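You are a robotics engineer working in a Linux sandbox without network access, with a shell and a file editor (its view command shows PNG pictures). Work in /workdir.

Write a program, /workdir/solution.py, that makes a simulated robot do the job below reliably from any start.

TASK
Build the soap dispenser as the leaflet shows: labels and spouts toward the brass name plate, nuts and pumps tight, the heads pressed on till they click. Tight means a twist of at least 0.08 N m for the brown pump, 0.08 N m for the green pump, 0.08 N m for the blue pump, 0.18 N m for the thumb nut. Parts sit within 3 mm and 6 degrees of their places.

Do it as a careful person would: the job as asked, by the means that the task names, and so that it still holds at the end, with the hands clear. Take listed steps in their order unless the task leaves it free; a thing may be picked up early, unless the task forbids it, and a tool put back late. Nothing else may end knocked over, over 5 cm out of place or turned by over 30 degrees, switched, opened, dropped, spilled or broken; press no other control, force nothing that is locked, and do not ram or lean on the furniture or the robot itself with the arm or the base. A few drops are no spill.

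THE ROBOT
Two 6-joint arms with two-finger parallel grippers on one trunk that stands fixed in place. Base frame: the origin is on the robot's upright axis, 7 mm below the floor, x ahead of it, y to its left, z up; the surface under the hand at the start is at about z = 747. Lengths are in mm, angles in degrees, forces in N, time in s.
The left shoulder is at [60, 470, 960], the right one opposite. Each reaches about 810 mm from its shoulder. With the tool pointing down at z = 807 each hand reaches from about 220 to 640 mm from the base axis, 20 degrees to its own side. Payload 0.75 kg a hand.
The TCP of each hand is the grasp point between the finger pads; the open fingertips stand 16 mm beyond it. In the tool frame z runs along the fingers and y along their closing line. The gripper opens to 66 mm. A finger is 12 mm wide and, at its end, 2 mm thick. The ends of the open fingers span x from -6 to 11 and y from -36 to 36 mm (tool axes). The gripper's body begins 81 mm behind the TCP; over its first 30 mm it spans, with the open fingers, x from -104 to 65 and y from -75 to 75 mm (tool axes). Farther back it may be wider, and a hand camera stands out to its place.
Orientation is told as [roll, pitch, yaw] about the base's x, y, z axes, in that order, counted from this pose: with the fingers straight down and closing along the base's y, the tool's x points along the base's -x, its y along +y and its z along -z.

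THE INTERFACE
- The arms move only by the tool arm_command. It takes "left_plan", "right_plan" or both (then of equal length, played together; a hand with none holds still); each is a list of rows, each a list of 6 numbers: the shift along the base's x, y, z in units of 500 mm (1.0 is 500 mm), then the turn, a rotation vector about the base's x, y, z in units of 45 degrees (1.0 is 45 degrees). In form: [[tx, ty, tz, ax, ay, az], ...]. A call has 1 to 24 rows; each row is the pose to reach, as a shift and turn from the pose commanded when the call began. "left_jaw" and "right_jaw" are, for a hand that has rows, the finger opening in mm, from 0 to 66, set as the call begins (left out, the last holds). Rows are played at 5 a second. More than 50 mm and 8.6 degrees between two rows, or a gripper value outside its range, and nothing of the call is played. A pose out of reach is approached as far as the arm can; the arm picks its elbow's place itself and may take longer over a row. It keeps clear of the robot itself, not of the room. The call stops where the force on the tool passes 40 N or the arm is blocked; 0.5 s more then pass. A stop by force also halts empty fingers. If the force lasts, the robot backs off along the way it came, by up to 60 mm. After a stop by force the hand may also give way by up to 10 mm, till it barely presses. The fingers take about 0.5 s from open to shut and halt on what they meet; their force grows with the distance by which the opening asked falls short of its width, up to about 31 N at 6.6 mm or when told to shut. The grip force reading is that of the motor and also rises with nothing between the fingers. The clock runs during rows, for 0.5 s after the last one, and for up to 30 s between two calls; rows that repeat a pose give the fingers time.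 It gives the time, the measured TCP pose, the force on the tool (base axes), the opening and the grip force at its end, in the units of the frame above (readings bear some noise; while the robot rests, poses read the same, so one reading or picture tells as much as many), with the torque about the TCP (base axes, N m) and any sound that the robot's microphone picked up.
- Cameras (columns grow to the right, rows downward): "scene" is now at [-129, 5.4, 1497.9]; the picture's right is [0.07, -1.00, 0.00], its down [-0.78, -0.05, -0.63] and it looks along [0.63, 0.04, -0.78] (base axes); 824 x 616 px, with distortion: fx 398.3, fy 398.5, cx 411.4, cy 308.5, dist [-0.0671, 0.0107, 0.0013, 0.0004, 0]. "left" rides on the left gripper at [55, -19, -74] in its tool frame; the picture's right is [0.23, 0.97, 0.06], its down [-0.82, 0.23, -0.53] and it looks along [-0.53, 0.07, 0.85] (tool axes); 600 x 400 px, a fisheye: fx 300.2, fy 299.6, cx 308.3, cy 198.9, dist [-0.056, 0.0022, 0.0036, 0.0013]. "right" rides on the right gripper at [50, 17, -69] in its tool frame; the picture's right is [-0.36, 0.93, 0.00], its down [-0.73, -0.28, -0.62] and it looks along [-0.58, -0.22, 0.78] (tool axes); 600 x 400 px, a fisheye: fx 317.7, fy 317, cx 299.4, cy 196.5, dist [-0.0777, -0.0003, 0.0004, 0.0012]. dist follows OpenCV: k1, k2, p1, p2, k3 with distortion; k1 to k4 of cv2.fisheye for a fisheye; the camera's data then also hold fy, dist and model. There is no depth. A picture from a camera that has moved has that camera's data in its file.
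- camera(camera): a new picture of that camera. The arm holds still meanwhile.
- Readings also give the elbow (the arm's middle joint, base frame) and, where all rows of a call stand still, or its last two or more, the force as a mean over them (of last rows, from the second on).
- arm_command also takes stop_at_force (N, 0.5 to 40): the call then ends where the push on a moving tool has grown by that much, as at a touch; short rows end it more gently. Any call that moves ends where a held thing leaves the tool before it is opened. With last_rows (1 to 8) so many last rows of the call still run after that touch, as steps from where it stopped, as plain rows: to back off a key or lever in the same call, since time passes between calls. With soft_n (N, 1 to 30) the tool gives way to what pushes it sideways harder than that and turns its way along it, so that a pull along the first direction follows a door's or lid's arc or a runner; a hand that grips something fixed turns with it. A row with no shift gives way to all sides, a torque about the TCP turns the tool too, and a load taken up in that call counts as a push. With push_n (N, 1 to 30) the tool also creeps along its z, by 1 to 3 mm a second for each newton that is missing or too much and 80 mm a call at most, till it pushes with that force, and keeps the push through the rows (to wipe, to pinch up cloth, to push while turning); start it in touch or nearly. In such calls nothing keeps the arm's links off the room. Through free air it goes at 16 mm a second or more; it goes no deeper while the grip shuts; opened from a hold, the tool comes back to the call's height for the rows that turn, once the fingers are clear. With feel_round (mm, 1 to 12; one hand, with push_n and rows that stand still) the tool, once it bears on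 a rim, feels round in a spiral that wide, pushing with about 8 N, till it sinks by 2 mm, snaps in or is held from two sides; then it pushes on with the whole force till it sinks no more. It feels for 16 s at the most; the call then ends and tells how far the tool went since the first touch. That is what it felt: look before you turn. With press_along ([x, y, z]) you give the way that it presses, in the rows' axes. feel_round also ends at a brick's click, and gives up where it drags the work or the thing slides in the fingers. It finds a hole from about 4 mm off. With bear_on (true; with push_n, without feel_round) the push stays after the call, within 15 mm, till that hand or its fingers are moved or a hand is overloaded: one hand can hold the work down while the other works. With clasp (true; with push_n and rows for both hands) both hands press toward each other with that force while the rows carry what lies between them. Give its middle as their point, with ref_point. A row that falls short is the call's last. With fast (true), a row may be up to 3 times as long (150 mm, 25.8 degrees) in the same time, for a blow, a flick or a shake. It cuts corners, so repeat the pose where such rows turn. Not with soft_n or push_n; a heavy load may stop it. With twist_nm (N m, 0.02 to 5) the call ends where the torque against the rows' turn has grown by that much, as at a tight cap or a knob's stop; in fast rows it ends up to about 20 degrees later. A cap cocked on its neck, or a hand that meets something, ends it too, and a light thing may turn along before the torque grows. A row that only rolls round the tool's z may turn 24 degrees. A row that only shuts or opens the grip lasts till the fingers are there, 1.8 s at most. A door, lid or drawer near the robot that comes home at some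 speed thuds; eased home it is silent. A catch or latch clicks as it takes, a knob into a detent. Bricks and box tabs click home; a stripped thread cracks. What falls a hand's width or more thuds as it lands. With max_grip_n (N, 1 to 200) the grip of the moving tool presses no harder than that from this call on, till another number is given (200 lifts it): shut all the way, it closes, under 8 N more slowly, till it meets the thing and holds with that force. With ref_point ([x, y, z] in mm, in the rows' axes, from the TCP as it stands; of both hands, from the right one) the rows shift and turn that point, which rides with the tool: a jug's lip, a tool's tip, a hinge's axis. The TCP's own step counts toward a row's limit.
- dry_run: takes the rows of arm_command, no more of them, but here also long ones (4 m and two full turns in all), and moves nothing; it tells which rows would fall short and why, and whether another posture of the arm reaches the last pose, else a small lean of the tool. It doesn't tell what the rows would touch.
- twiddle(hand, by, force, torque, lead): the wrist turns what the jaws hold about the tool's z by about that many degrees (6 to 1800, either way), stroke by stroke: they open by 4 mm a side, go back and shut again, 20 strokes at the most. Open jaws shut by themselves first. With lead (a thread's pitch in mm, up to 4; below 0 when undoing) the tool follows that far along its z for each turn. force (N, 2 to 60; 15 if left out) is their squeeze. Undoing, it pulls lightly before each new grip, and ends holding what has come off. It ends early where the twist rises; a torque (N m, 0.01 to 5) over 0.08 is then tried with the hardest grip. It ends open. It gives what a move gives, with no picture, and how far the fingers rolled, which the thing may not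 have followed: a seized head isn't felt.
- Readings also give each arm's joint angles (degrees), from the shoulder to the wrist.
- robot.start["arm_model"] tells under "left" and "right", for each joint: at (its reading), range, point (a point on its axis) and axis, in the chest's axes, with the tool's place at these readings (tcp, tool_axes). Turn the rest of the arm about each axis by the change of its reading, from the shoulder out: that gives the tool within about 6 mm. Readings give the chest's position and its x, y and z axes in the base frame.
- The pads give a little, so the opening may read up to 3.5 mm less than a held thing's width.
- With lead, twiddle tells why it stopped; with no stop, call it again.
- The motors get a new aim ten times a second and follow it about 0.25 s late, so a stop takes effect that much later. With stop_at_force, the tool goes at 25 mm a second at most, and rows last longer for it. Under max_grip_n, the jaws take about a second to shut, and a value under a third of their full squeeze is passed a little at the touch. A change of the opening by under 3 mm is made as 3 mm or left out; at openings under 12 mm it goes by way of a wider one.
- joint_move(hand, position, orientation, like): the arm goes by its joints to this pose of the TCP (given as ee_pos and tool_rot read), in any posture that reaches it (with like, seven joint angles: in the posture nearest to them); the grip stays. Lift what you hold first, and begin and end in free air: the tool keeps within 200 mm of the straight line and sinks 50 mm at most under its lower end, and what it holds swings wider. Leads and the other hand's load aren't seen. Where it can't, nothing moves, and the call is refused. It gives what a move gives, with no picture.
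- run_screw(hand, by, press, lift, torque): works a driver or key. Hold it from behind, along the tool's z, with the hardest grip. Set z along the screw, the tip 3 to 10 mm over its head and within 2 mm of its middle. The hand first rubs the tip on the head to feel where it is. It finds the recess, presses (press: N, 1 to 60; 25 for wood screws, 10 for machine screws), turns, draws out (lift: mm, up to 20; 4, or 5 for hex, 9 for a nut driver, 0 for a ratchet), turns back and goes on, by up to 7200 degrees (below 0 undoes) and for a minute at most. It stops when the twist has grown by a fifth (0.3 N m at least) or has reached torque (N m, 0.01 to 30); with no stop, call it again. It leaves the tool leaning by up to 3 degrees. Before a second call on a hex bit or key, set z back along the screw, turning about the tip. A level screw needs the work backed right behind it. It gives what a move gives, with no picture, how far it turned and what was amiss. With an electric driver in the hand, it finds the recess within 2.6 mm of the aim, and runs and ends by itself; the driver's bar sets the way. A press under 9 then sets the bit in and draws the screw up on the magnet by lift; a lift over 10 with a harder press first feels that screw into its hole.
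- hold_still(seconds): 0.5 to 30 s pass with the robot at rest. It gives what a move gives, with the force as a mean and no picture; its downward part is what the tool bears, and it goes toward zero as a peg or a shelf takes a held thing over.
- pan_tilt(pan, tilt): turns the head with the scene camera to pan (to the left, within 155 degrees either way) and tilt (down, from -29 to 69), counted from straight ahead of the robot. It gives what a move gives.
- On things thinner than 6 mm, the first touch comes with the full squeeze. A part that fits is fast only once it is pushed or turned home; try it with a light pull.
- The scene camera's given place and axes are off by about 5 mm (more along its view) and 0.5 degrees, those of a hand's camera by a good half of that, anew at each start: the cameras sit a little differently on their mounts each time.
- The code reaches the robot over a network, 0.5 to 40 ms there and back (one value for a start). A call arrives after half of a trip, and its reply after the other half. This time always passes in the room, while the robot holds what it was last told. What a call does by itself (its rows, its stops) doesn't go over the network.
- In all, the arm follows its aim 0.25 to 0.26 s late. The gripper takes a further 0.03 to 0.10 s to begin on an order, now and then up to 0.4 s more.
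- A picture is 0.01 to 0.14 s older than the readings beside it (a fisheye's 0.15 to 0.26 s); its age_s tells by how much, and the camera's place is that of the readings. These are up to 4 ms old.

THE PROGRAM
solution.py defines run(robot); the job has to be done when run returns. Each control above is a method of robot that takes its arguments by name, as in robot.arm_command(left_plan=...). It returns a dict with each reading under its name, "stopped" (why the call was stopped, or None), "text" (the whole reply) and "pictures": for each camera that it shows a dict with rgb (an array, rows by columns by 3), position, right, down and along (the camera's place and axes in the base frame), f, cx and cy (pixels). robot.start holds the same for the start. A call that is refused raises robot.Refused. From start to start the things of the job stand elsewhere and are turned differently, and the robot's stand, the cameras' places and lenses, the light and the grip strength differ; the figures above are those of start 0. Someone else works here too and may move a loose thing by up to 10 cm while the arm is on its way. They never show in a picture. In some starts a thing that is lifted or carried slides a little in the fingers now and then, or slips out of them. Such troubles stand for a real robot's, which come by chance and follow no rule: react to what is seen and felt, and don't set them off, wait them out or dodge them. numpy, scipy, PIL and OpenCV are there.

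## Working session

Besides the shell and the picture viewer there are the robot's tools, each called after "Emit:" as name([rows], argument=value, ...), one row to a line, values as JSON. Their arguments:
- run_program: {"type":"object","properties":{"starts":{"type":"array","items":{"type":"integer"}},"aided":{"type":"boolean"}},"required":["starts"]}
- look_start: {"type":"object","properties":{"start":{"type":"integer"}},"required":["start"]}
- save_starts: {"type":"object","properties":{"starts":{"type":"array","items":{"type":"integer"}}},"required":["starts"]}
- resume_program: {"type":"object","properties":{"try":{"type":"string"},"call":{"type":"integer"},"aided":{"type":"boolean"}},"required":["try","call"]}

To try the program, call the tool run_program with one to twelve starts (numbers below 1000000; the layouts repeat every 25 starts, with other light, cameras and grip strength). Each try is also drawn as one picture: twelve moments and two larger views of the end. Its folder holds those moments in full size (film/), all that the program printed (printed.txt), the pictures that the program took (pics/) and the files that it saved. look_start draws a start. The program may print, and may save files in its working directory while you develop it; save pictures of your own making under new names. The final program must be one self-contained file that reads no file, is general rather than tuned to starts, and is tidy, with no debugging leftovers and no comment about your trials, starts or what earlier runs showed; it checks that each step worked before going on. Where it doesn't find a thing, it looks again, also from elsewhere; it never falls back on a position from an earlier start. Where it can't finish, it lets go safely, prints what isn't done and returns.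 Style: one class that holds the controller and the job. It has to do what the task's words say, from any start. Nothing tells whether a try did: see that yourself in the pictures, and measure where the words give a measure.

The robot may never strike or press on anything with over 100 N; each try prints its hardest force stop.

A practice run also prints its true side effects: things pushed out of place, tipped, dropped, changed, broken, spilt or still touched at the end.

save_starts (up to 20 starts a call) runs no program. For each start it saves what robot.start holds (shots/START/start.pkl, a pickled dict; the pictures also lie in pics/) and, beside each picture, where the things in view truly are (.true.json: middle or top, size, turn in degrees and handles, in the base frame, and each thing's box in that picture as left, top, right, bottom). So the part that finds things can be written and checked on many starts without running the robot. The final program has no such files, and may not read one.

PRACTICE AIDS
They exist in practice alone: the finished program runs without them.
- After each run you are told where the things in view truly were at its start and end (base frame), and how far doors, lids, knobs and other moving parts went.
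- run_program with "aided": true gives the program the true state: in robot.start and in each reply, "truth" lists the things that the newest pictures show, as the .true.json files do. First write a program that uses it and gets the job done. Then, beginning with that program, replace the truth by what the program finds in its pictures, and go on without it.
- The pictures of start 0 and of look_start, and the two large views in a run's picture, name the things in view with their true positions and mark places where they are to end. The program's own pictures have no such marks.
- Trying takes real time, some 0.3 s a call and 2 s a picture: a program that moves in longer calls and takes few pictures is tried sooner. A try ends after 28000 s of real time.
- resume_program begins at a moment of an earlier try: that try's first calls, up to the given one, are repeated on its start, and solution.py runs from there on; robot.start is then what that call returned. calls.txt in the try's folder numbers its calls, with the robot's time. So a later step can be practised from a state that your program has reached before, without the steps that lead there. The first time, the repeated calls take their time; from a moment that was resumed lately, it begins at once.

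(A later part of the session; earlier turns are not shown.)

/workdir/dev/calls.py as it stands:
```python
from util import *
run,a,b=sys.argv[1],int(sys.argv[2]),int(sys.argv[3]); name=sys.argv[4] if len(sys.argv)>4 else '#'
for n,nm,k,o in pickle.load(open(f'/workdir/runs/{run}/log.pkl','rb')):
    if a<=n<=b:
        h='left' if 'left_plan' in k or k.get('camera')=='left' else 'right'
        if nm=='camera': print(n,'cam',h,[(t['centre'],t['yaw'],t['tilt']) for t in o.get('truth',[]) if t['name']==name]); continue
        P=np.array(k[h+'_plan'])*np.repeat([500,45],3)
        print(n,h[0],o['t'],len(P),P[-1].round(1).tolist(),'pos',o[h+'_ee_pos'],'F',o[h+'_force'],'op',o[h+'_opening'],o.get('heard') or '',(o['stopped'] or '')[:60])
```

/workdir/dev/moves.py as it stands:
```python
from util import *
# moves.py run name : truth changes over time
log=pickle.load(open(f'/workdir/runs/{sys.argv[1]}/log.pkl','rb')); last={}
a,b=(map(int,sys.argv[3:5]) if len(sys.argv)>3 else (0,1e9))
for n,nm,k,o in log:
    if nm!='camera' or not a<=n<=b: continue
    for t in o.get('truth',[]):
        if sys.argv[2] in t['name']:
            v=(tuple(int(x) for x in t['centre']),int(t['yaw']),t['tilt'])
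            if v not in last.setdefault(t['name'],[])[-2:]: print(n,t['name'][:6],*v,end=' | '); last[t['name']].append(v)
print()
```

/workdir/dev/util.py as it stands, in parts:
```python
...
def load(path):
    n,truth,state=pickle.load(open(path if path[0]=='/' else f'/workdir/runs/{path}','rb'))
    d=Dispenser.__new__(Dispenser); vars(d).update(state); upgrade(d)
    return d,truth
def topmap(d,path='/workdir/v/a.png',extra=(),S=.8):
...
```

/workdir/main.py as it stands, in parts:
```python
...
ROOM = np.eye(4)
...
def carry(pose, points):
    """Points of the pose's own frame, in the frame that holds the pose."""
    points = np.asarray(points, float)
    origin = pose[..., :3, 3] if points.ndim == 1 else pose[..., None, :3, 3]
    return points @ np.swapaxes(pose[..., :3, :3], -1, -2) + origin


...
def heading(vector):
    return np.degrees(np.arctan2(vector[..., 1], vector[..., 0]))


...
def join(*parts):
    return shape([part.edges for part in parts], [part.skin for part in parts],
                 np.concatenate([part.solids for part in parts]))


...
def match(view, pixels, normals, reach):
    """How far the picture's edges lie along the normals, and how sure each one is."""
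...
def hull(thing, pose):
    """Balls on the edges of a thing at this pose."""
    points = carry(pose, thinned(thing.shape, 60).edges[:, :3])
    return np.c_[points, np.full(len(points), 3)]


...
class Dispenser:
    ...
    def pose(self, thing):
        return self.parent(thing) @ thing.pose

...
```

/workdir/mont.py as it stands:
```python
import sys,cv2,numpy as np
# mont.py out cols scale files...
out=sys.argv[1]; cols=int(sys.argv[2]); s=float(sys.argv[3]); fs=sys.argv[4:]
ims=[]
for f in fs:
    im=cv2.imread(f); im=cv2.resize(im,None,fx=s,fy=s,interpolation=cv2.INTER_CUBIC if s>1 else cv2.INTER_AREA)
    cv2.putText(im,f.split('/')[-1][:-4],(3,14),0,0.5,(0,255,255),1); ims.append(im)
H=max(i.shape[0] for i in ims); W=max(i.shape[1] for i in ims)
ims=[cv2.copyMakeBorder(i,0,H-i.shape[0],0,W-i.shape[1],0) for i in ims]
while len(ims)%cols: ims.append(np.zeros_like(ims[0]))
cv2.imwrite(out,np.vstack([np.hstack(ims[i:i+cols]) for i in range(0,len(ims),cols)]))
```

```bash
cd /workdir/dev; cat > t38.py <<'E'
import re,glob,sys,os,numpy as np
num=lambda s:[float(x) for x in re.findall(r'-?\d+\.?\d*(?:e-?\d+)?',s)]
for r in sorted(glob.glob(f'/workdir/runs/{sys.argv[1]}_start*')):
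    L=open(r+'/dev.txt').read().split('\n'); on=False; out=None
    for i,l in enumerate(L):
        b=l.split('] ',1)[-1]
        if b.startswith('move') : on='head' in b; tilt=num(b)[5]
        if not on: continue
        if b.startswith('line'): est=num(b)[:3]; T=num(L[i+1].split('truly')[-1]); n=num(l)[0]; cnt=cnt+1 if out==[] else 1; out=[]
        if b.startswith('push') and out is not None: v=num(b); out.append((v[3],v[6],np.hypot(v[1],v[2])))
        if 'snap' in b and out is not None: out.append('S')
        if out and (b.startswith('sunk') or b.startswith('seated')):
            z=[o for o in out if o!='S']; T2=num(L[i+1].split('truly')[-1])
            print(os.path.basename(r).replace('start',''),int(n),f'tilt{tilt:.0f} n{cnt} est {np.hypot(*est[:2]):.1f} h{est[2]:.1f}',' '.join(f'{f:.0f}/{s:.0f}N:{h-z[-1][1]:.1f}' for f,h,s in z),'SNAP' if 'S' in out else f'-- z{T2[2]} t{T2[3]}'); out=None
E
python t38.py '03[569]'
```

```text
035_0 794 tilt10 n8 est 0.3 h-0.5 11/2N:5.1 14/3N:4.8 18/3N:4.4 17/5N:0.0 SNAP
035_0 862 tilt9 n4 est 0.5 h2.9 10/1N:1.2 12/4N:0.7 17/2N:0.8 20/3N:0.0 -- z4.0 t1.0
035_0 920 tilt36 n5 est 0.2 h3.6 11/20N:4.9 11/9N:4.7 15/6N:4.2 16/5N:0.0 SNAP
035_1 814 tilt18 n4 est 0.3 h3.5 10/10N:2.3 12/7N:1.7 16/7N:1.0 18/2N:0.0 -- z4.8 t1.0
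035_1 826 tilt18 n2 est 0.3 h-5.1 6/16N:-0.0 5/5N:-0.1 7/1N:-0.2 7/5N:0.0 -- z5.8 t1.0
035_1 884 tilt9 n3 est 0.3 h0.8 9/4N:2.4 12/2N:0.9 14/2N:0.5 16/4N:0.0 -- z3.99 t1.0
035_1 966 tilt18 n6 est 0.5 h-1.4 6/11N:5.4 16/9N:4.2 19/7N:3.9 19/8N:0.0 SNAP
035_4 816 tilt0 n5 est 0.5 h1.8 12/11N:1.5 10/2N:1.3 14/5N:0.7 16/3N:0.0 -- z4.83 t0.0
035_4 869 tilt18 n4 est 0.3 h3.8 11/0N:0.3 16/11N:-0.1 16/2N:0.0 18/3N:0.0 -- z9.98 t3.0
035_4 893 tilt18 n8 est 0.6 h1.5 10/6N:3.1 10/2N:1.8 14/2N:0.8 17/7N:0.0 -- z4.99 t2.0
035_4 953 tilt10 n3 est 0.4 h3.1 7/2N:1.9 11/5N:1.2 16/1N:0.4 17/2N:0.0 -- z4.17 t2.0
035_8 906 tilt27 n3 est 0.4 h3.3 9/3N:3.8 14/6N:3.1 15/2N:2.1 18/7N:0.0 -- z1.93 t2.0
035_8 932 tilt27 n9 est 1.0 h-7.2 0/12N:-0.4 4/13N:-0.4 8/8N:0.0 11/12N:0.0 -- z3.0 t1.0
035_8 959 tilt27 n9 est 4.0 h2.2 -8/11N:4.9 -6/11N:2.0 -3/8N:0.1 -0/11N:0.0 -- z5.0 t3.0
035_8 978 tilt27 n4 est 0.5 h2.9 12/3N:0.5 16/5N:0.2 16/1N:0.1 20/2N:0.0 -- z11.0 t1.0
035_9 822 tilt9 n4 est 0.5 h1.5 10/3N:2.6 11/1N:1.9 16/5N:1.3 21/7N:0.0 -- z4.31 t1.0
035_9 877 tilt1 n4 est 0.1 h3.8 8/1N:3.5 12/3N:1.9 16/1N:0.4 19/1N:0.0 -- z4.0 t0.0
035_9 933 tilt18 n3 est 0.6 h4.2 10/3N:1.9 11/1N:1.1 16/3N:0.6 18/4N:0.0 -- z4.69 t2.0
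036_12 885 tilt28 n4 est 0.5 h1.2 10/5N:5.7 15/8N:4.6 17/3N:4.0 17/9N:0.0 SNAP
036_12 944 tilt18 n4 est 0.4 h0.4 8/3N:5.1 12/1N:4.3 15/2N:3.4 14/2N:0.0 SNAP
036_12 986 tilt0 n9 est 0.8 h-0.2 8/9N:2.5 7/1N:2.4 10/4N:1.0 14/6N:0.0 -- z5.01 t0.0
036_13 988 tilt18 n3 est 0.5 h1.4 9/5N:2.0 12/2N:1.0 18/11N:0.3 16/7N:0.0 -- z5.76 t0.0
036_13 1072 tilt27 n5 est 0.4 h-0.1 7/6N:5.5 12/4N:4.5 13/5N:3.8 18/10N:0.0 SNAP
036_13 1135 tilt27 n8 est 0.5 h-0.7 11/5N:4.0 12/5N:3.6 14/3N:3.3 16/6N:0.0 SNAP
036_14 789 tilt18 n5 est 0.5 h-0.5 6/9N:4.8 11/6N:4.5 16/1N:4.0 17/3N:0.0 SNAP
036_14 827 tilt1 n4 est 0.3 h1.5 10/4N:6.0 12/5N:4.9 17/5N:4.3 16/1N:0.0 SNAP
036_14 855 tilt36 n3 est 0.1 h2.5 10/4N:1.7 13/2N:1.2 17/4N:0.6 20/4N:0.0 -- z4.15 t2.0
036_15 786 tilt0 n5 est 0.3 h-1.5 7/2N:1.3 12/12N:1.0 10/2N:0.8 14/6N:0.0 -- z5.08 t0.0
036_15 847 tilt18 n5 est 0.5 h-1.3 4/9N:1.9 12/9N:1.5 16/14N:0.1 16/5N:0.0 -- z4.0 t1.0
036_15 934 tilt27 n9 est 0.2 h-0.6 8/8N:4.9 9/10N:3.3 15/12N:1.9 15/4N:0.0 -- z1.95 t2.0
036_18 864 tilt9 n4 est 0.6 h4.0 15/6N:1.1 18/5N:0.6 21/6N:0.1 22/3N:0.0 -- z4.9 t2.0
036_18 973 tilt9 n9 est 0.4 h-2.1 6/1N:2.1 12/1N:0.7 18/5N:0.3 18/1N:0.0 -- z5.0 t2.0
036_18 1034 tilt9 n7 est 0.4 h-1.4 10/1N:5.5 13/0N:4.2 15/0N:3.9 15/6N:0.0 SNAP
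036_19 822 tilt9 n5 est 0.2 h-1.1 11/3N:6.2 16/0N:5.5 19/1N:5.0 18/2N:0.0 SNAP
036_19 889 tilt18 n4 est 0.6 h-0.4 8/9N:4.1 5/10N:1.0 13/13N:0.2 13/3N:0.0 -- z4.99 t0.0
036_19 972 tilt27 n3 est 0.5 h2.1 11/7N:1.3 13/1N:0.6 17/5N:0.6 19/2N:0.0 -- z5.23 t2.0
036_20 767 tilt10 n9 est 0.7 h-0.1 8/2N:2.3 10/3N:1.2 16/5N:0.8 18/3N:0.0 -- z5.03 t1.0
036_20 818 tilt1 n4 est 0.5 h3.8 9/6N:2.4 11/2N:1.3 16/2N:0.7 19/7N:0.0 -- z5.0 t1.0
036_20 872 tilt0 n5 est 0.3 h-3.4 11/5N:6.1 14/4N:5.2 15/2N:3.8 18/10N:0.0 SNAP
036_21 830 tilt9 n3 est 0.2 h5.1 9/3N:3.0 9/5N:1.1 15/2N:0.6 18/1N:0.0 -- z4.92 t0.0
036_21 894 tilt1 n9 est 0.9 h-1.2 7/2N:2.6 14/6N:1.6 18/9N:0.6 16/4N:0.0 -- z6.0 t3.0
036_21 957 tilt27 n8 est 0.6 h0.5 8/4N:3.1 9/2N:2.3 15/6N:0.7 18/6N:0.0 -- z4.1 t2.0
036_23 975 tilt0 n3 est 0.3 h5.0 11/7N:2.3 14/8N:1.2 14/1N:1.0 18/2N:0.0 -- z3.96 t1.0
036_23 1032 tilt19 n8 est 0.5 h-1.6 11/4N:1.6 13/4N:1.1 14/0N:0.4 18/6N:0.0 -- z5.02 t1.0
036_23 1105 tilt9 n9 est 0.6 h2.9 4/14N:0.4 10/9N:0.3 19/7N:0.1 17/8N:0.0 -- z13.06 t1.0
036_23 1126 tilt9 n6 est 0.4 h1.3 6/5N:3.0 9/3N:1.4 11/11N:0.2 18/2N:0.0 -- z7.08 t2.0
039_27 891 tilt36 n8 est 0.4 h-1.9 9/6N:3.6 10/5N:1.6 14/3N:0.4 17/5N:0.0 -- z6.19 t2.0
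039_27 949 tilt27 n3 est 0.1 h3.4 11/9N:3.8 16/12N:3.4 13/2N:0.0 SNAP
039_27 980 tilt18 n4 est 0.2 h-0.2 14/13N:6.2 14/2N:5.9 15/3N:0.5 21/11N:0.0 -- z11.79 t30.0
039_27 1210 tilt8 n7 est 0.3 h0.5 8/3N:2.1 10/2N:1.1 15/4N:0.5 18/6N:0.0 -- z3.81 t0.0
039_28 839 tilt9 n4 est 0.3 h1.8 8/0N:2.9 12/2N:1.2 16/1N:0.3 18/2N:0.0 -- z3.9 t1.0
039_28 892 tilt10 n4 est 0.3 h3.5 10/2N:1.6 12/1N:1.1 16/1N:0.5 19/7N:0.0 -- z4.0 t1.0
039_28 976 tilt9 n6 est 0.6 h1.2 7/3N:3.0 10/3N:1.3 14/1N:0.5 18/6N:0.0 -- z5.09 t1.0
039_32 868 tilt1 n4 est 0.4 h0.5 7/3N:6.8 13/5N:5.2 13/1N:4.2 14/3N:0.0 SNAP
039_32 907 tilt0 n6 est 0.3 h0.1 8/4N:2.8 10/7N:1.2 15/3N:0.7 18/3N:0.0 -- z4.0 t0.0
039_32 961 tilt9 n3 est 0.6 h1.8 7/1N:6.2 10/7N:5.0 15/4N:4.5 15/3N:0.0 SNAP
039_33 996 tilt18 n3 est 0.3 h4.3 12/5N:10.4 15/1N:10.1 18/4N:8.5 14/2N:0.0 -- z13.92 t44.0
039_33 1050 tilt9 n9 est 0.8 h1.6 8/2N:5.5 11/6N:5.1 14/6N:4.0 16/7N:0.0 SNAP
039_33 1118 tilt27 n5 est 0.6 h1.4 8/2N:2.1 11/1N:1.2 15/3N:0.5 18/6N:0.0 -- z5.0 t1.0
039_33 1202 tilt0 n4 est 0.3 h3.7 9/3N:2.5 10/4N:2.0 14/4N:0.8 18/7N:0.0 -- z5.07 t1.0
039_35 829 tilt27 n9 est 0.6 h1.7 11/2N:0.8 14/1N:0.4 18/3N:0.2 21/0N:0.0 -- z10.07 t4.0
039_41 1008 tilt10 n7 est 0.2 h0.4 4/5N:3.3 7/11N:1.6 11/7N:0.8 16/5N:0.0 -- z5.07 t2.0
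039_41 1097 tilt18 n4 est 0.3 h0.5 7/4N:1.9 12/1N:0.9 15/1N:0.2 19/3N:0.0 -- z5.99 t2.0
039_41 1157 tilt18 n7 est 0.3 h-0.8 10/10N:4.6 11/7N:4.4 17/14N:3.6 15/1N:0.0 SNAP
039_42 815 tilt1 n5 est 0.2 h0.6 2/13N:1.6 8/2N:1.7 13/4N:0.7 16/5N:0.0 -- z3.98 t0.0
039_42 876 tilt9 n5 est 0.4 h-1.8 13/6N:5.3 16/3N:4.6 18/3N:4.2 21/9N:0.0 SNAP
039_42 909 tilt17 n4 est 0.5 h3.3 9/3N:6.0 13/1N:4.8 16/5N:4.4 16/6N:0.0 SNAP
039_47 917 tilt1 n2 est 0.5 h4.4 10/5N:6.0 10/6N:4.5 16/3N:4.1 15/2N:0.0 SNAP
039_47 972 tilt0 n3 est 0.1 h4.6 12/9N:4.5 11/1N:4.3 13/2N:4.2 14/2N:0.0 SNAP
039_47 1012 tilt18 n5 est 0.5 h0.4 6/14N:5.7 14/4N:4.3 19/8N:3.8 17/1N:0.0 SNAP
039_49 914 tilt2 n5 est 0.6 h-0.8 8/3N:5.8 13/4N:5.6 16/0N:4.1 15/1N:0.0 SNAP
039_49 950 tilt8 n4 est 0.3 h1.1 6/8N:1.4 11/2N:1.3 15/2N:0.5 17/5N:0.0 -- z5.0 t0.0
039_49 1011 tilt18 n7 est 0.4 h-1.2 7/2N:2.2 11/5N:1.3 14/4N:0.4 16/9N:0.0 -- z4.86 t0.0
039_61 921 tilt27 n7 est 0.2 h-0.8 10/2N:5.1 14/2N:4.4 17/5N:3.7 18/3N:0.0 SNAP
039_61 955 tilt27 n3 est 0.4 h4.7 16/1N:4.4 19/3N:3.6 20/4N:0.0 SNAP
039_61 992 tilt10 n7 est 0.4 h-1.7 11/4N:1.6 13/1N:0.6 14/0N:0.1 18/1N:0.0 -- z6.04 t1.0
```

```bash
cd /workdir; ./lg 039_start49 655 712 | grep -v -e seek -e checkpoint | sed -E 's/^\[[0-9]+\] +truly/   T/' | cut -c1-130; ./lq 039_start49 789 890 | grep -e jump -e odd -e stroke -e seated;  ./lq 039_start32 670 750 | grep -e jump -e odd -e stroke -e seated; python dev/calls.py 039_start35 674 681 'blue pump'; python mont.py v/a.png 2 0.8 runs/039_start35/o/0674.jpg runs/039_start35/o/0677.jpg runs/039_start35/o/0683.jpg runs/039_start49/o/0688.jpg
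```

```text
[655] slid green pump 12.5
[655] right lf:90 base:68 bar:52 rB:63 bB:50 rP:75 gP:50 bP:64 rH:67 2N:79
[655] line [-1.92 -0.23 9.51] [ 5.71 9.52 -0.53]
   T [-2.77 17.45 25.01 58. -0. ]
[657] right lf:89 base:84 bar:30 rB:75 bB:28 rP:71 gP:45 bP:62 rH:71 gH:84 bH:77 2N:75
[657] line [-0.72 -0.06 2.29] [0.02 0.22 0.11]
   T [-4.59 21.55 25.02 69. 0. ]
[659] right lf:90 base:84 bar:24 rB:65 bB:45 rP:72 gP:45 bP:63 rH:70 gH:89 bH:66 2N:83
[659] sunk [-0.33 -1.26 20.87 -0.35 0.09 -0.16] [-0.4, 2.1, 3.6]
   T [-4.98 23.05 16.02 69. 0. ]
[660] slid green pump 18.2
[660] jump green pump [ 60.54 0.92 -1.36 3.66 -9.4 -18.43 -0.03]
[660] right lf:90 base:77 bar:23 rB:55 bB:42 rP:72 gP:51 bP:63 rH:71 gH:89 bH:65 2N:81
[660] line [ 1.11 -2.3 10.05] [-10.81 -17.73 0.42]
   T [-4.98 23.05 16.02 69. -0. ]
[662] right lf:90 base:78 bar:56 rB:61 bB:33 rP:68 gP:45 bP:67 rH:64 2N:67
[662] line [ 3.8 -4.21 10.23] [ 0.06 -1.11 -0.83]
   T [-3.84 16.6 7.02 54. 0. ]
[664] right lf:91 base:79 bar:58 rB:63 bB:26 rP:71 gP:43 bP:68 rH:66 2N:77
[664] line [ 3.95 -3.07 9.9 ] [ 0.29 -0.37 -1. ]
   T [-3.84 16.6 8.02 55. -0. ]
[666] right lf:90 base:73 bar:52 rB:55 bB:32 rP:70 gP:48 bP:68 rH:65 2N:79
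[666] line [ 3.31 -2.5 9.78] [ 0.1 -0.22 -0.54]
   T [-3.66 16.16 8.02 56. 0. ]
[668] jump brown pump [45.45 -0.63 2.86 -0.39 -0.23 -0.23 -0.28]
[668] jump lock bar [45.94 -0.6 1.78 -0.6 -0.41 0.19 0.9 ]
[668] jump brown bottle [22.2 0.54 1.05 0.02 -0.87 0.53 3.19]
[668] right lf:83 base:69 bar:55 rB:61 gB:50 bB:37 rP:70 gP:47 bP:67 rH:61 2N:69
[668] line [1.55 0.86 9.51] [-0.07 -0.48 1.42]
   T [-4.18 15.33 13.02 64. -0. ]
[670] jump brown pump [25.75 0.28 -2.17 0.52 0.54 0.08 0.7 ]
[670] jump lock bar [34.32 0.74 -1.1 0.08 -0.05 0. -0.8 ]
[670] right lf:91 base:81 bar:54 rB:69 gB:51 bB:43 rP:71 gP:43 bP:44 rH:67 2N:55
[670] line [0.23 3.74 8.34] [ 0.62 -0.24 0.13]
   T [-3.2 15.55 15.02 67. -0. ]
[672] right lf:91 base:72 bar:52 rB:79 gB:51 bB:50 rP:64 gP:45 rH:65
[672] line [-1.57 4.65 6.5 ] [ 0.88 -0.04 0.31]
   T [-4.59 19.73 19.02 75. -0. ]
[674] right lf:91 base:73 bar:52 rB:79 gB:52 bB:47 rP:62 gP:44 rH:68
[674] line [-1.5 4.45 6.32] [ 0.88 -0.07 0.33]
   T [-4.59 19.73 19.02 75. -0. ]
[676] right lf:91 base:70 bar:57 rB:79 gB:51 bB:38 rP:66 gP:44 rH:68
[676] line [-1.23 3.93 5.94] [ 0.32 -0.55 0.57]
   T [-5.22 21.7 20.02 76. -0. ]
[679] right lf:55 base:85 bar:30 rB:84 gB:87 bB:26 rP:70 gP:43 rH:68
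[679] sunk [-2.48 0.01 -3.05 -0.77 1.11 0.11] [-0.6, 4.7, 16.7]
   T [-7.8 26.35 21.03 79. -0. ]
[682] heard: thud
[683] right lf:90 base:77 bar:86 rB:83 gB:77 bB:74 rP:73 gP:16 bP:65 rH:48 gH:76 1N:92 2N:79
[685] right base:49 bar:81 gB:90 bB:69 rP:74 gP:18 2N:83
[690] right base:74 bar:86 gB:77 bB:65 rP:71 gP:15 rH:46 bH:56 1N:51
Trouble: the grip missed the green pump
[692] TROUBLE shut < tighten < install
[696] right base:73 bar:87 rB:81 gB:75 bB:64 rP:73 gP:?17 rH:53 bH:64
[698] right lf:89 base:52 bar:71 rB:65 gB:85 bB:60 rP:69 gP:?14 bP:74 rH:37 1N:84 2N:82
[700] right lf:88 base:62 bar:82 rB:70 gB:74 bB:64 rP:75 gP:?20 rH:57 2N:81
[702] right lf:89 base:46 bar:69 rB:84 gB:82 bB:71 rP:64 gP:?21 bP:70 rH:58 1N:87 2N:84
[704] right lf:89 base:50 st:0 bar:73 rB:82 gB:78 bB:66 rP:65 gP:?14 bP:74 rH:60 1N:89 2N:83
[706] jump green pump [39.19 0.41 0.23 3.51 16.34 3.62 -0.78]
[706] right base:67 bar:81 rB:75 gB:75 bB:71 rP:74 gP:80 rH:44 gH:70 bH:75 1N:78 2N:67
[706] move green pump right 5.9 [ 370.44 -104.07 852.86] 32 58.1 [ 0. 0. 70.]
[709] right lf:87 base:15 st:1 bar:55 rB:63 gB:69 bB:35 rP:68 gP:68 rH:66
[711] jump green pump [44.13 -0.24 -0.13 -0.68 -2.19 -2.59 -1.02]
[711] jump brown head [23.53 -1.66 1.65 0.91 -0.72 4.92 -6.42]
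[711] right base:68 bar:73 rB:81 gB:73 rP:67 gP:58 rH:56 2N:45
[789] seated green pump [ 0.71 -0.84 1.55 -0.1 0.1 -8.55] 78 79
[814] jump blue bottle [40.81 -0.99 0.67 1.53 -0.23 -1.83 -1.59]
[846] jump blue pump [26.31 5.06 -1.81 1.31 0.6 -0.33 -0.22]
[861] stroke 6.0 157.9 False [ 5.7 -1.65 7.9 0.23 -0.23 -2.02] 30.8
[869] stroke 5.5 157.6 False [ 5.78 -1.31 5.54 0.21 -0.21 -3.22] 30.8
[876] stroke 3.0 -61.7 True [ 5.92 -1.19 3.02 0.2 -0.2 -3.21] 31.2
[886] seated blue pump [ 5.78 -1.5 1.45 0.2 -0.22 -3.62] 80 81
[888] seated blue pump [ 5.91 -1.66 1.26 0.16 -0.19 -3.64] 67 81
[670] seated brown pump [ 0.22 0.07 2.82 0.07 -0.14 -7.89] 70 76
[687] jump leaflet [99.71 -1.07 -1.9 -0.92 -0.84 1.59 -3.86]
[687] odd leaflet 35
[723] stroke 6.0 157.8 False [ 0.79 -0.83 8.04 0.05 0.11 -13.93] 30.2
[731] stroke 4.9 157.2 False [ 0.72 -0.56 4.91 0.09 -0.04 -13.77] 30.8
[738] stroke 2.7 -70.2 True [ 0.97 -0.45 2.67 0.1 -0.17 -11.28] 30.5
[747] jump green bottle [31.06 -1.63 2.57 1.86 -1.02 -0.82 -0.93]
[747] seated green pump [ 2.79 -3.93 2.08 0.13 -0.12 -10.97] 67 72
[749] jump leaflet [25.9 -0.67 -0.24 -0.77 -0.58 0.77 0.77]
[749] seated green pump [ 2.98 -5.16 1.99 0.15 -0.14 -10.98] 60 72
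674 cam right [([356.0, -284.0, 753.0], 80.0, 90)]
675 r 1081.8 4 [1.4, 0.8, -49.1, -0.9, 0.4, -0.2] pos [350.6, -331.8, 779.9] F [-3.1, -1.2, 3.0] op 46.1  
676 r 1082.8 2 [7.4, -2.7, 6.9, -0.2, -1.7, 0.4] pos [357.0, -334.5, 782.5] F [1.6, -0.5, -5.7] op 46.1  
677 cam right [([336.0, -280.0, 753.0], 170.0, 90)]
678 r 1084.5 4 [-0.4, 0.2, -25.0, 0.1, 0.3, -0.3] pos [379.0, -339.6, 776.9] F [3.4, -3.6, 28.0] op 45.4  
679 r 1085.8 5 [-22.0, 5.5, -14.6, -1.6, 1.3, 4.7] pos [379.4, -340.0, 776.8] F [-0.1, 0.2, 0.9] op 45.7  stopped in row 4 (right hand): the force on the tool passed 
680 r 1087.1 4 [4.0, -0.1, 4.3, -0.0, -0.9, 0.0] pos [379.9, -340.0, 777.0] F [0.8, -1.2, -2.0] op 46.1  
681 r 1088.3 3 [0.0, 0.0, 0.0, 0.0, 0.0, 0.0] pos [379.9, -340.0, 777.0] F [1.3, 0.5, -3.7] op 46.1  [ WARN:0@0.054] global loadsave.cpp:275 findDecoder imread_('runs/039_start49/o/0688.jpg'): can't open/read file: check file path/integrity
Traceback (most recent call last):
  File "/workdir/mont.py", line 6, in <module>
    im=cv2.imread(f); im=cv2.resize(im,None,fx=s,fy=s,interpolation=cv2.INTER_CUBIC if s>1 else cv2.INTER_AREA)
                         ~~~~~~~~~~^^^^^^^^^^^^^^^^^^^^^^^^^^^^^^^^^^^^^^^^^^^^^^^^^^^^^^^^^^^^^^^^^^^^^^^^^^^^
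cv2.error: OpenCV(4.12.0) /io/opencv/modules/imgproc/src/resize.cpp:4208: error: (-215:Assertion failed) !ssize.empty() in function 'resize'
```

```bash
cd /workdir; ./lg 039_start49 620 656 | grep -v -e seek -e checkpoint | sed -E 's/^\[[0-9]+\] +truly/   T/' | cut -c1-130;  python dev/calls.py 039_start49 650 655; ls runs/039_start49/o | awk '$1>"0640" && $1<"0660"' | tr '\n' ' '
```

```text
[620] right lf:90 base:53 st:65 bar:79 rB:84 gB:60 bB:67 rP:74 2N:69
[620] seated brown pump [ 0. 0.3 1.99 0.07 -0.04 -6.66] 74 76
   T [-0.42 0.57 1.08 0. 0. ]
[620] BEGIN green pump t 1020.5
[620] move green pump right 4.1 [ 370.21 -103.75 852.95] 32 50.8 [ 0. 0. 70.]
[624] right lf:90 st:65 gP:59 bH:71
[628] jump pump stand [23.03 1.63 1.15 2.72 0.39 -0.08 -0.02]
[628] right st:68 gP:48 bH:21
[634] gripped green pump 30.8 [ 0.31 0.21 0.08 0.02 -0.03 -0.03]
[638] right lf:91 st:60 gP:73 bH:71
[642] right lf:88 base:71 bar:79 bB:58 rP:3 gP:46 bP:57 rH:67 gH:71 bH:70 2N:80
[643] right lf:89 base:67 bar:79 bB:72 rP:1 gP:47 bP:59 rH:67 gH:72 bH:73 2N:80
[643] line [-0.61 0.15 22.2 ] [0.2 0.21 0.04]
   T [ -2.23 15.46 122.01 57. -0. ]
[645] right lf:89 base:68 bar:79 bB:67 rP:19 gP:46 bP:55 rH:69 gH:72 bH:72 2N:82
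[645] line [-0.38 1.08 13.41] [0.28 0.28 0.04]
   T [ -2.24 15.46 113.01 57. -0. ]
[647] right lf:89 base:75 bar:76 bB:70 rP:25 gP:38 bP:60 rH:66 gH:73 bH:72 2N:79
[647] line [1.35 0.17 7.21] [-0.08 -0.18 0.08]
   T [ -3.22 15.25 107.01 58. -0. ]
[649] right lf:88 base:70 bar:77 bB:70 rP:28 gP:50 bP:60 rH:69 gH:73 bH:77 2N:74
[649] line [0.12 0.25 3.89] [-0.07 -0.22 0.09]
   T [ -2.24 15.46 104.01 58. -0. ]
[651] right lf:89 base:71 bar:77 rB:54 bB:86 rP:55 gP:44 bP:63 rH:70 gH:71 bH:77 2N:79
[651] sunk [ -0.51 0.48 104.07 -0.07 0.13 -0. ] [0.5, 1.5, 3.3]
   T [-2.25 15.47 92.01 58. 0. ]
[653] right lf:90 base:76 bar:58 rB:70 bB:64 rP:71 gP:49 bP:62 rH:65 2N:80
[653] line [-0.21 0.62 18.99] [-0.03 0.22 -0.21]
   T [-2.33 15.49 35.01 58. 0. ]
[655] slid green pump 12.5
[655] right lf:90 base:68 bar:52 rB:63 bB:50 rP:75 gP:50 bP:64 rH:67 2N:79
[655] line [-1.92 -0.23 9.51] [ 5.71 9.52 -0.53]
   T [-2.77 17.45 25.01 58. -0. ]
650 r 1069.1 7 [1.6, -1.5, -12.1, -0.1, 0.3, -0.3] pos [365.4, -94.7, 974.2] F [0.5, 1.5, 3.3] op 30.4  
651 cam right []
652 r 1072.3 7 [0.5, 0.5, -57.7, -0.1, -0.0, 0.2] pos [365.4, -94.4, 916.9] F [0.0, 2.0, 3.7] op 30.4  
653 cam right []
654 r 1074.8 4 [0.1, -0.7, -10.4, -0.1, -0.1, 0.2] pos [365.4, -96.2, 906.4] F [0.4, 1.5, 2.9] op 30.4  
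655 cam right []
0642.jpg 0643.jpg 0645.jpg 0647.jpg 0649.jpg 0651.jpg 0653.jpg 0655.jpg 0657.jpg 0659.jpg 
```

```bash
cd /workdir; python dev/calls.py 039_start49 634 643 'green pump'; python mont.py v/a.png 2 0.8 runs/039_start49/o/0638.jpg runs/039_start49/o/0643.jpg runs/039_start35/o/0674.jpg runs/039_start35/o/0677.jpg
```

```text
634 r 1042.6 3 [0.0, 0.0, 0.0, 0.0, 0.0, 0.0] pos [498.4, -347.9, 760.4] F [-0.3, 1.0, 0.8] op 30.8  
635 r 1043.5 2 [3.7, 2.3, 19.0, 0.7, -1.2, -0.0] pos [497.7, -348.5, 768.5] F [5.3, 3.4, -6.5] op 30.8  
636 r 1045.1 5 [-2.0, 1.0, 43.8, -0.3, 0.2, 0.2] pos [497.6, -348.5, 813.1] F [5.4, 3.4, -6.2] op 30.8  
637 r 1046.3 3 [3.2, 1.8, 20.6, 0.4, -0.8, -0.3] pos [497.8, -348.5, 829.7] F [0.8, -0.3, -6.6] op 30.8  
638 cam right [([543.0, -372.0, 818.0], 69.0, 89)]
639 r 1050.5 15 [-33.2, -1.6, 201.1, -33.4, 1.4, 7.6] pos [469.2, -347.1, 1040.4] F [-4.1, -5.2, -0.6] op 30.4  
640 r 1054.1 15 [-64.9, 111.4, 34.7, -49.0, 48.5, 35.6] pos [405.7, -234.5, 1075.5] F [-3.1, -6.5, -3.2] op 30.4  
641 r 1057.6 15 [-38.0, 139.8, -69.2, -26.5, 33.0, 43.6] pos [365.5, -95.7, 1004.8] F [-3.7, -8.9, -1.8] op 30.4  
642 cam right [([407.0, -126.0, 976.0], 174.0, 57)]
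643 cam right [([407.0, -126.0, 976.0], 174.0, 57)]
```

View /workdir/v/a.png

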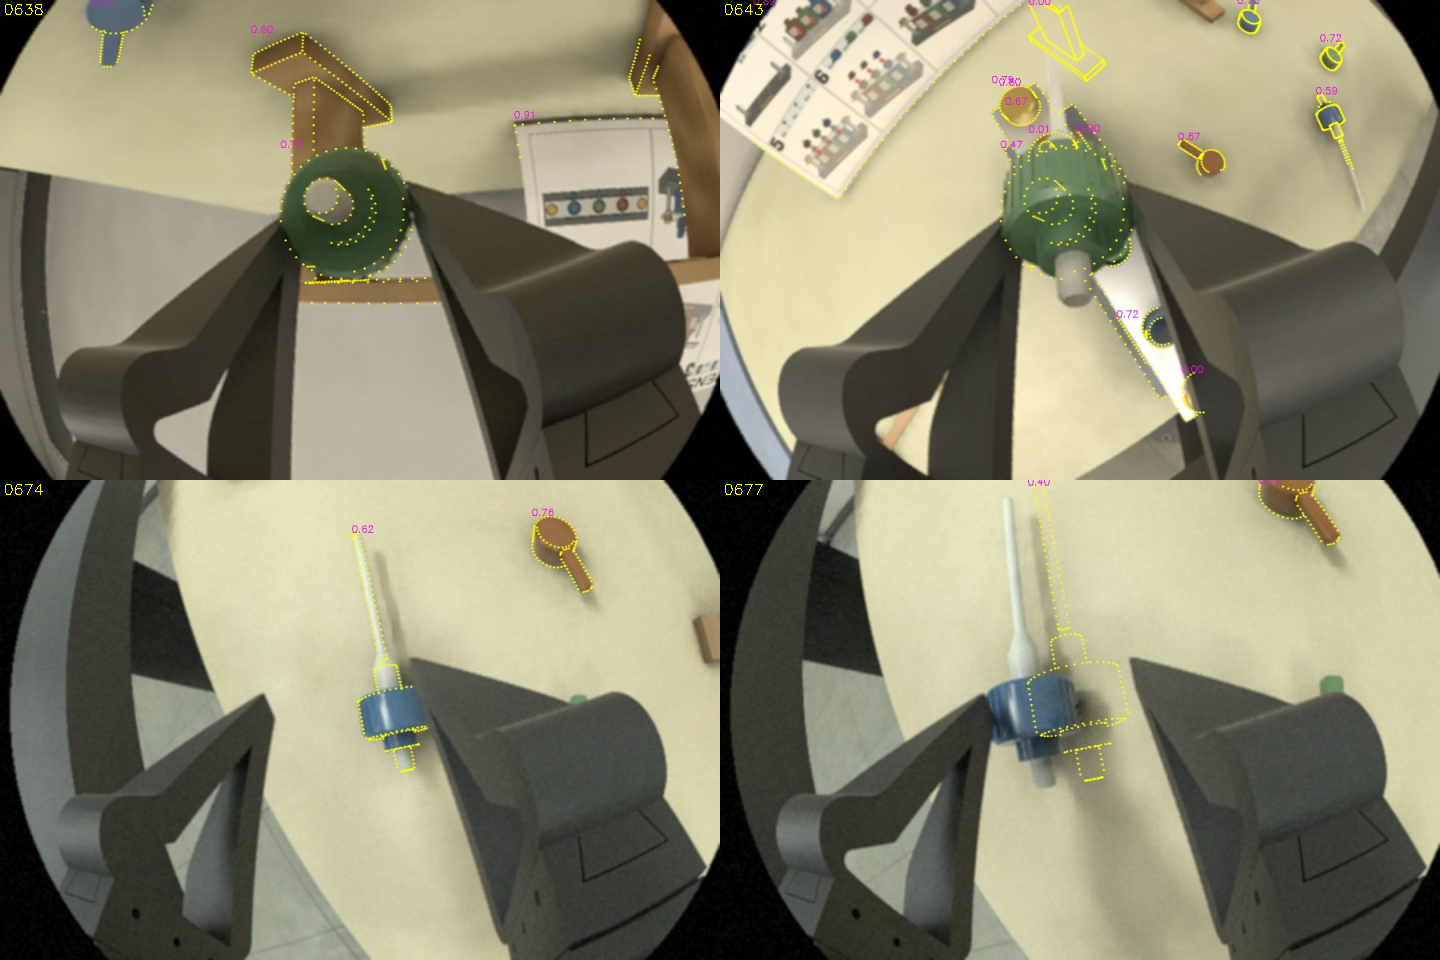

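```bash
cd /workdir; python dev/moves.py 039_start49 'pump stand'; tail -5 runs/039_start49/printed.txt; cat src/10_geometry.py | sed -n 1,175p
```

```text
12 pump s (569, -314, 790) -91 0 | 647 pump s (517, -476, 790) -93 0 | 
"""Builds the soap dispenser: bottles, lock bar, thumb nuts, pumps and heads.

The parts are found by colour and fitted by their edges. One Kalman filter holds their poses
together with the errors of the arms and cameras, and every picture refines it. Each part is
looked at before it is gripped, in the hand, and in its place.

Lengths are in mm and angles in degrees. A pose is a 4x4 matrix, a step is a shift and a
rotation vector. Most helpers also take stacks of them.
"""
from functools import reduce
from types import SimpleNamespace as Record

import cv2
import numpy as np
from scipy.spatial import ConvexHull
from scipy.spatial.transform import Rotation

X, Y, Z = np.eye(3)
ROOM = np.eye(4)
DOWN = np.diag([-1.0, 1.0, -1.0, 1.0])


def without(things, others):
    return [thing for thing in things if thing.name not in [other.name for other in others]]


def altered(record, **changes):
    return Record(**{**vars(record), **changes})


# Geometry

def length(vector):
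    return np.linalg.norm(vector, axis=-1)


def unit(vector):
    return vector / np.maximum(length(vector), 1e-9)[..., None]


def shift(position):
    pose = np.tile(np.eye(4), np.shape(position)[:-1] + (1, 1))
    pose[..., :3, 3] = position
    return pose


def turn(axis, angle=1.0):
    vector = np.radians(axis * np.asarray(angle, float)[..., None])
    size = length(vector)[..., None, None]
    skew = np.cross(np.eye(3), unit(vector)[..., None, :])
    pose = shift(0 * vector)
    pose[..., :3, :3] += np.sin(size) * skew + (1 - np.cos(size)) * skew @ skew
    return pose


def invert(pose):
    return np.linalg.inv(pose)


def carry(pose, points):
    """Points of the pose's own frame, in the frame that holds the pose."""
    points = np.asarray(points, float)
    origin = pose[..., :3, 3] if points.ndim == 1 else pose[..., None, :3, 3]
    return points @ np.swapaxes(pose[..., :3, :3], -1, -2) + origin


def nudge(pose, step):
    step = np.asarray(step, float)
    moved = turn(step[..., 3:]) @ pose
    moved[..., :3, 3] = pose[..., :3, 3] + step[..., :3]
    return moved


def gap(goal, pose):
    """The step that nudges the pose to the goal."""
    rotation = Rotation.from_matrix(goal[:3, :3] @ pose[:3, :3].T)
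    return np.r_[goal[:3, 3] - pose[:3, 3], rotation.as_rotvec(degrees=True)]


def leverage(parent, pose, pivot):
    """Turns a step of a pose within its parent into a step about a pivot in the room."""
    axes = parent[:3, :3]
    matrix = np.kron(np.eye(2), axes)
    matrix[:3, 3:] = np.radians(np.cross(axes.T, pivot - carry(parent, pose[:3, 3]))).T
    return matrix


def heading(vector):
    return np.degrees(np.arctan2(vector[..., 1], vector[..., 0]))


def slant(vector):
    """Angle between a unit vector and straight up."""
    return np.degrees(np.arccos(np.clip(vector[..., 2], -1, 1)))


def grid(*axes):
    return np.stack(np.meshgrid(*axes, indexing="ij"), -1).reshape(-1, len(axes)).astype(float)


# Arm kinematics, in the shoulder's frame. The joints are waist, shoulder, elbow, forearm roll,
# wrist bend and wrist roll; with all of them at zero the arm points straight up.

UPPER_ARM, FOREARM, HAND = 305.9, 300.0, 199.7
LOWEST = np.array([-120, -50, 17, -165, 16, -165])
HIGHEST = np.array([120, 80, 148, 165, 119, 165])
GIVE = np.array([0.3, 0.2, 0.2, 1.5, 1, 3])  # degrees for a newton metre


def forward(joints):
    """Elbow, wrist centre and tool pose."""
    waist, shoulder, elbow, roll, bend, spin = np.moveaxis(joints, -1, 0)
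    upper = turn(Z, waist) @ turn(Y, shoulder) @ shift(Z * UPPER_ARM)
    fore = upper @ turn(Y, elbow) @ shift(Z * FOREARM)
    tool = fore @ turn(Z, roll) @ turn(Y, bend) @ turn(Z, spin) @ shift(Z * HAND)
    return upper[..., :3, 3], fore[..., :3, 3], tool


def inverse(tool):
    """Joints for a tool pose, with the elbow up and the wrist bent forward."""
    wrist = carry(tool, -Z * HAND)
    span = length(wrist)
    cosine = (span ** 2 - UPPER_ARM ** 2 - FOREARM ** 2) / (2 * UPPER_ARM * FOREARM)
    elbow = np.arccos(np.clip(cosine, -1, 1))
    inner = np.arctan2(FOREARM * np.sin(elbow), UPPER_ARM + FOREARM * np.cos(elbow))
    waist, elbow = heading(wrist), np.degrees(elbow)
    shoulder = slant(unit(wrist)) - np.degrees(inner)
    hand = turn(Y, -shoulder - elbow) @ turn(Z, -waist) @ tool
    along, back = hand[..., :3, 2], hand[..., 2, :3] * (-1, 1, 1)
    return np.stack([waist, shoulder, elbow, heading(along), slant(along), heading(back)], -1)


def jacobian(joints):
    """The tool's step for a degree of each joint."""
    poses = forward(joints + 0.01 * np.eye(7, 6))[2]
    return np.array([gap(pose, poses[6]) for pose in poses[:6]]).T / 0.01


def headroom(joints):
    """How far the joints are from their limits; negative beyond them."""
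    return np.minimum(joints - LOWEST, HIGHEST - joints).min(-1)


def through(corners):
    """A path through these postures, in steps that each fit into one row."""
    path = [corners[0]]
    for start, end in zip(corners, corners[1:]):
        poses = forward(np.linspace(start, end, 5))[2]
        steps = np.array([gap(*pair) for pair in zip(poses[1:], poses)]).reshape(4, 2, 3)
        count = int(np.ceil(4 * np.max(length(steps) / (38, 6.5))))
        path += list(np.linspace(start, end, count + 1)[1:])
    return np.array(path + [corners[-1]])


def friction(joints):
    """Half the dead band of each joint's drive, and the lead that makes up for its sag."""
    elbow, wrist, tool = forward(joints)
    spans = np.array([elbow, wrist - elbow, tool[:3, 3] - wrist]) @ turn(Z, joints[0])[:3, 0]
    upper, lower = np.array([[18.6, 11.25, 3.5], [0, 11.25, 3.5]]) @ spans / 1000
    band = np.array([0.14, 0.05 + 0.11 * abs(upper), 0.22, 0.15, 0.15, 0.06])
    return band, np.array([0, -0.14 * upper, -0.2 * lower, 0, 0, 0])


def give(joints, force):
    """How far the joints have to be aimed ahead for the tool to push with this force."""
    return GIVE * np.degrees(force @ jacobian(joints)[:3]) / 1000


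def commanded(joints, lag):
    """The pose that has to be commanded for the joints to trail it by this lag."""
    return forward(joints + lag + friction(joints)[1])[2]
```

```bash
cd /workdir/dev; python - <<'E'
from util import *
d,tr=load('039_start49/gP.pkl'); topmap(d,S=.7)
print(d.stand.pose[:3,3],heading(d.stand.pose[:3,0]), d.pumps[1].pose[:3,3], carry(d.pumps[1].pose,-98*Z))
print(np.sort(hull(d.pumps[1],ROOM)[:,2]).round())
E
```

```text
[ 563.19 -309.62  732.17] 89.7648569389019 [ 509.   -356.6   748.06] [ 601.97 -387.59  748.23]
[-98. -98. -89. -83. -62. -55. -45. -34. -28. -19. -19. -14. -14. -14. -14.  -8.  -8.   0.   0.   0.   0.   0.   0.   0.   0.   0.   0.   1.  11.  11.  16.  16.  16.  16.  16.  16.  16.  18.  18.
  18.  18.  18.  18.  18.  18.  18.  18.  18.  25.  25.  25.  25.  25.  25.  28.  34.  34.  34.  36.  36.  36.]
```

View /workdir/v/a.png

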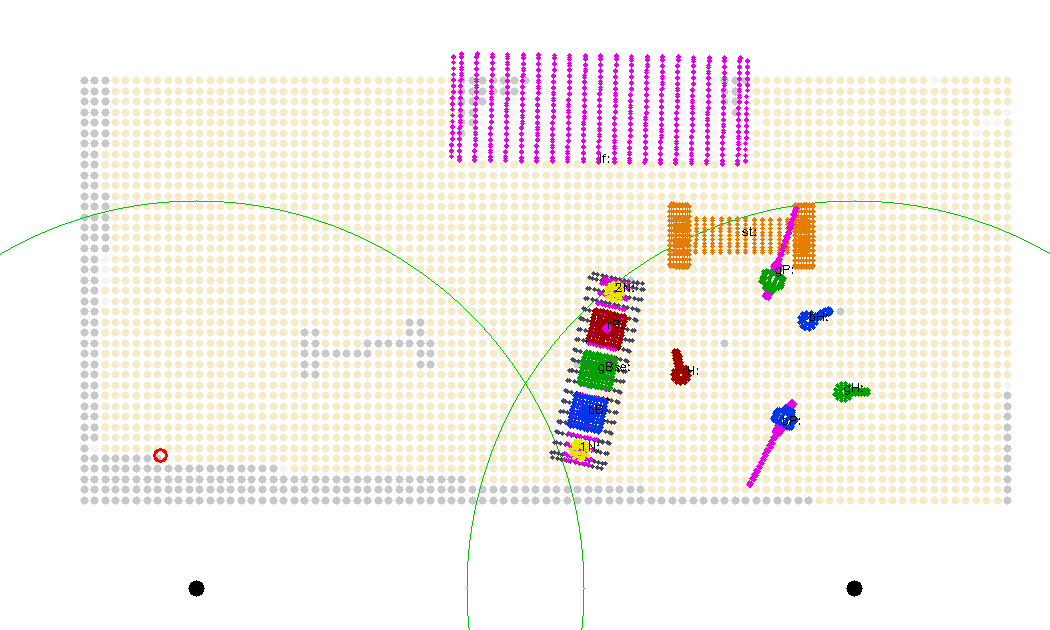

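```bash
cd /workdir/dev; cat > t39.py <<'E'
import re,glob,sys,os,numpy as np,pickle,collections
def short(name):
    w=name.split(); return {'brown':'r','green':'g','blue':'b','first':'1','second':'2'}.get(w[0],'')+{'bottle':'B','pump':'P','head':'H','nut':'N','base':'base','stand':'st','bar':'bar'}[w[-1]]
A=collections.defaultdict(list); H=collections.defaultdict(list); F=[]
for r in sorted(glob.glob(f'/workdir/runs/{sys.argv[1]}_start*')):
    L=open(r+'/dev.txt').read().split('\n'); s=None; held=False
    for l in L:
        b=l.split('] ',1)[-1]
        if b.startswith('move'): name=re.match(r'move (.*) (left|right)',b)[1]; s=short(name); fits=[]; held=False
        elif s and b.startswith(('left ','right ')):
            m=re.search(r' '+s+r':\??(\d+)',b); fits.append(int(m[1]) if m else 0)
        elif b.startswith('gripped'): A[name.split()[-1]].append(fits[-2:]+[os.path.basename(r),l.split(']')[0][1:]]); fits=[]; held=True
        elif b.startswith('sunk') and held: H[name.split()[-1]].append((fits[0],int(np.median(fits[1:])),max(fits[1:3]),os.path.basename(r),l.split(']')[0][1:])); held=False
for k,v in A.items(): print('grasp',k,len(v),np.percentile([x[1] for x in v],[5,25,50]),[(x[0],x[1]) for x in v if x[1]<=50])
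for k,v in H.items(): print('held',k,len(v),np.percentile([x[1] for x in v],[5,25,50]),[x for x in v if x[1]<=54 or x[2]<=50])
E
python t39.py '03[569]'
```

```text
grasp stand 33 [63.2 75.  79. ] []
grasp nut 80 [48.9 56.  61.5] [(58, 47), (44, 40), (64, 41), (56, 49), (58, 46), (69, 49), (66, 50), (62, 49)]
grasp bottle 115 [43. 51. 55.] [(61, 49), (60, 50), (60, 50), (58, 50), (60, 48), (63, 48), (61, 50), (57, 47), (58, 50), (57, 48), (64, 38), (61, 46), (64, 42), (51, 43), (43, 39), (53, 48), (56, 49), (59, 49), (52, 46), (53, 43), (45, 43), (55, 49), (56, 40), (55, 38), (64, 46), (55, 46), (53, 45)]
grasp bar 37 [67. 79. 82.] []
grasp pump 136 [35.5 52.  57. ] [(63, 28), (59, 49), (56, 46), (66, 25), (62, 42), (39, 28), (54, 49), (65, 34), (56, 48), (75, 43), (60, 10), (71, 47), (57, 47), (72, 45), (64, 44), (77, 47), (66, 31), (69, 41), (63, 49), (62, 36), (62, 40), (69, 39), (55, 49), (58, 48), (57, 50), (59, 48), (74, 25), (67, 48)]
grasp head 101 [45. 55. 60.] [(52, 50), (55, 37), (61, 39), (53, 49), (62, 47), (52, 45), (57, 35), (56, 45), (56, 50), (58, 48), (69, 32), (51, 46), (57, 50)]
grasp base 63 [59.4 69.  74. ] [(49, 44)]
held bottle 90 [54.   63.25 66.  ] [(45, 51, 51, '036_start14', '207'), (44, 54, 54, '036_start18', '244'), (63, 54, 56, '036_start23', '178'), (41, 41, 48, '039_start33', '141'), (62, 46, 49, '039_start35', '88'), (63, 48, 51, '039_start47', '268')]
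held bar 30 [45.35 71.25 83.5 ] [(24, 44, 45, '036_start18', '375'), (73, 35, 35, '036_start19', '332'), (78, 47, 45, '036_start20', '275'), (58, 50, 49, '039_start28', '192')]
held nut 56 [78. 81. 84.] []
held pump 80 [65.95 70.75 76.  ] [(73, 46, 47, '039_start49', '651')]
held head 45 [67.2 73.  77. ] []
```

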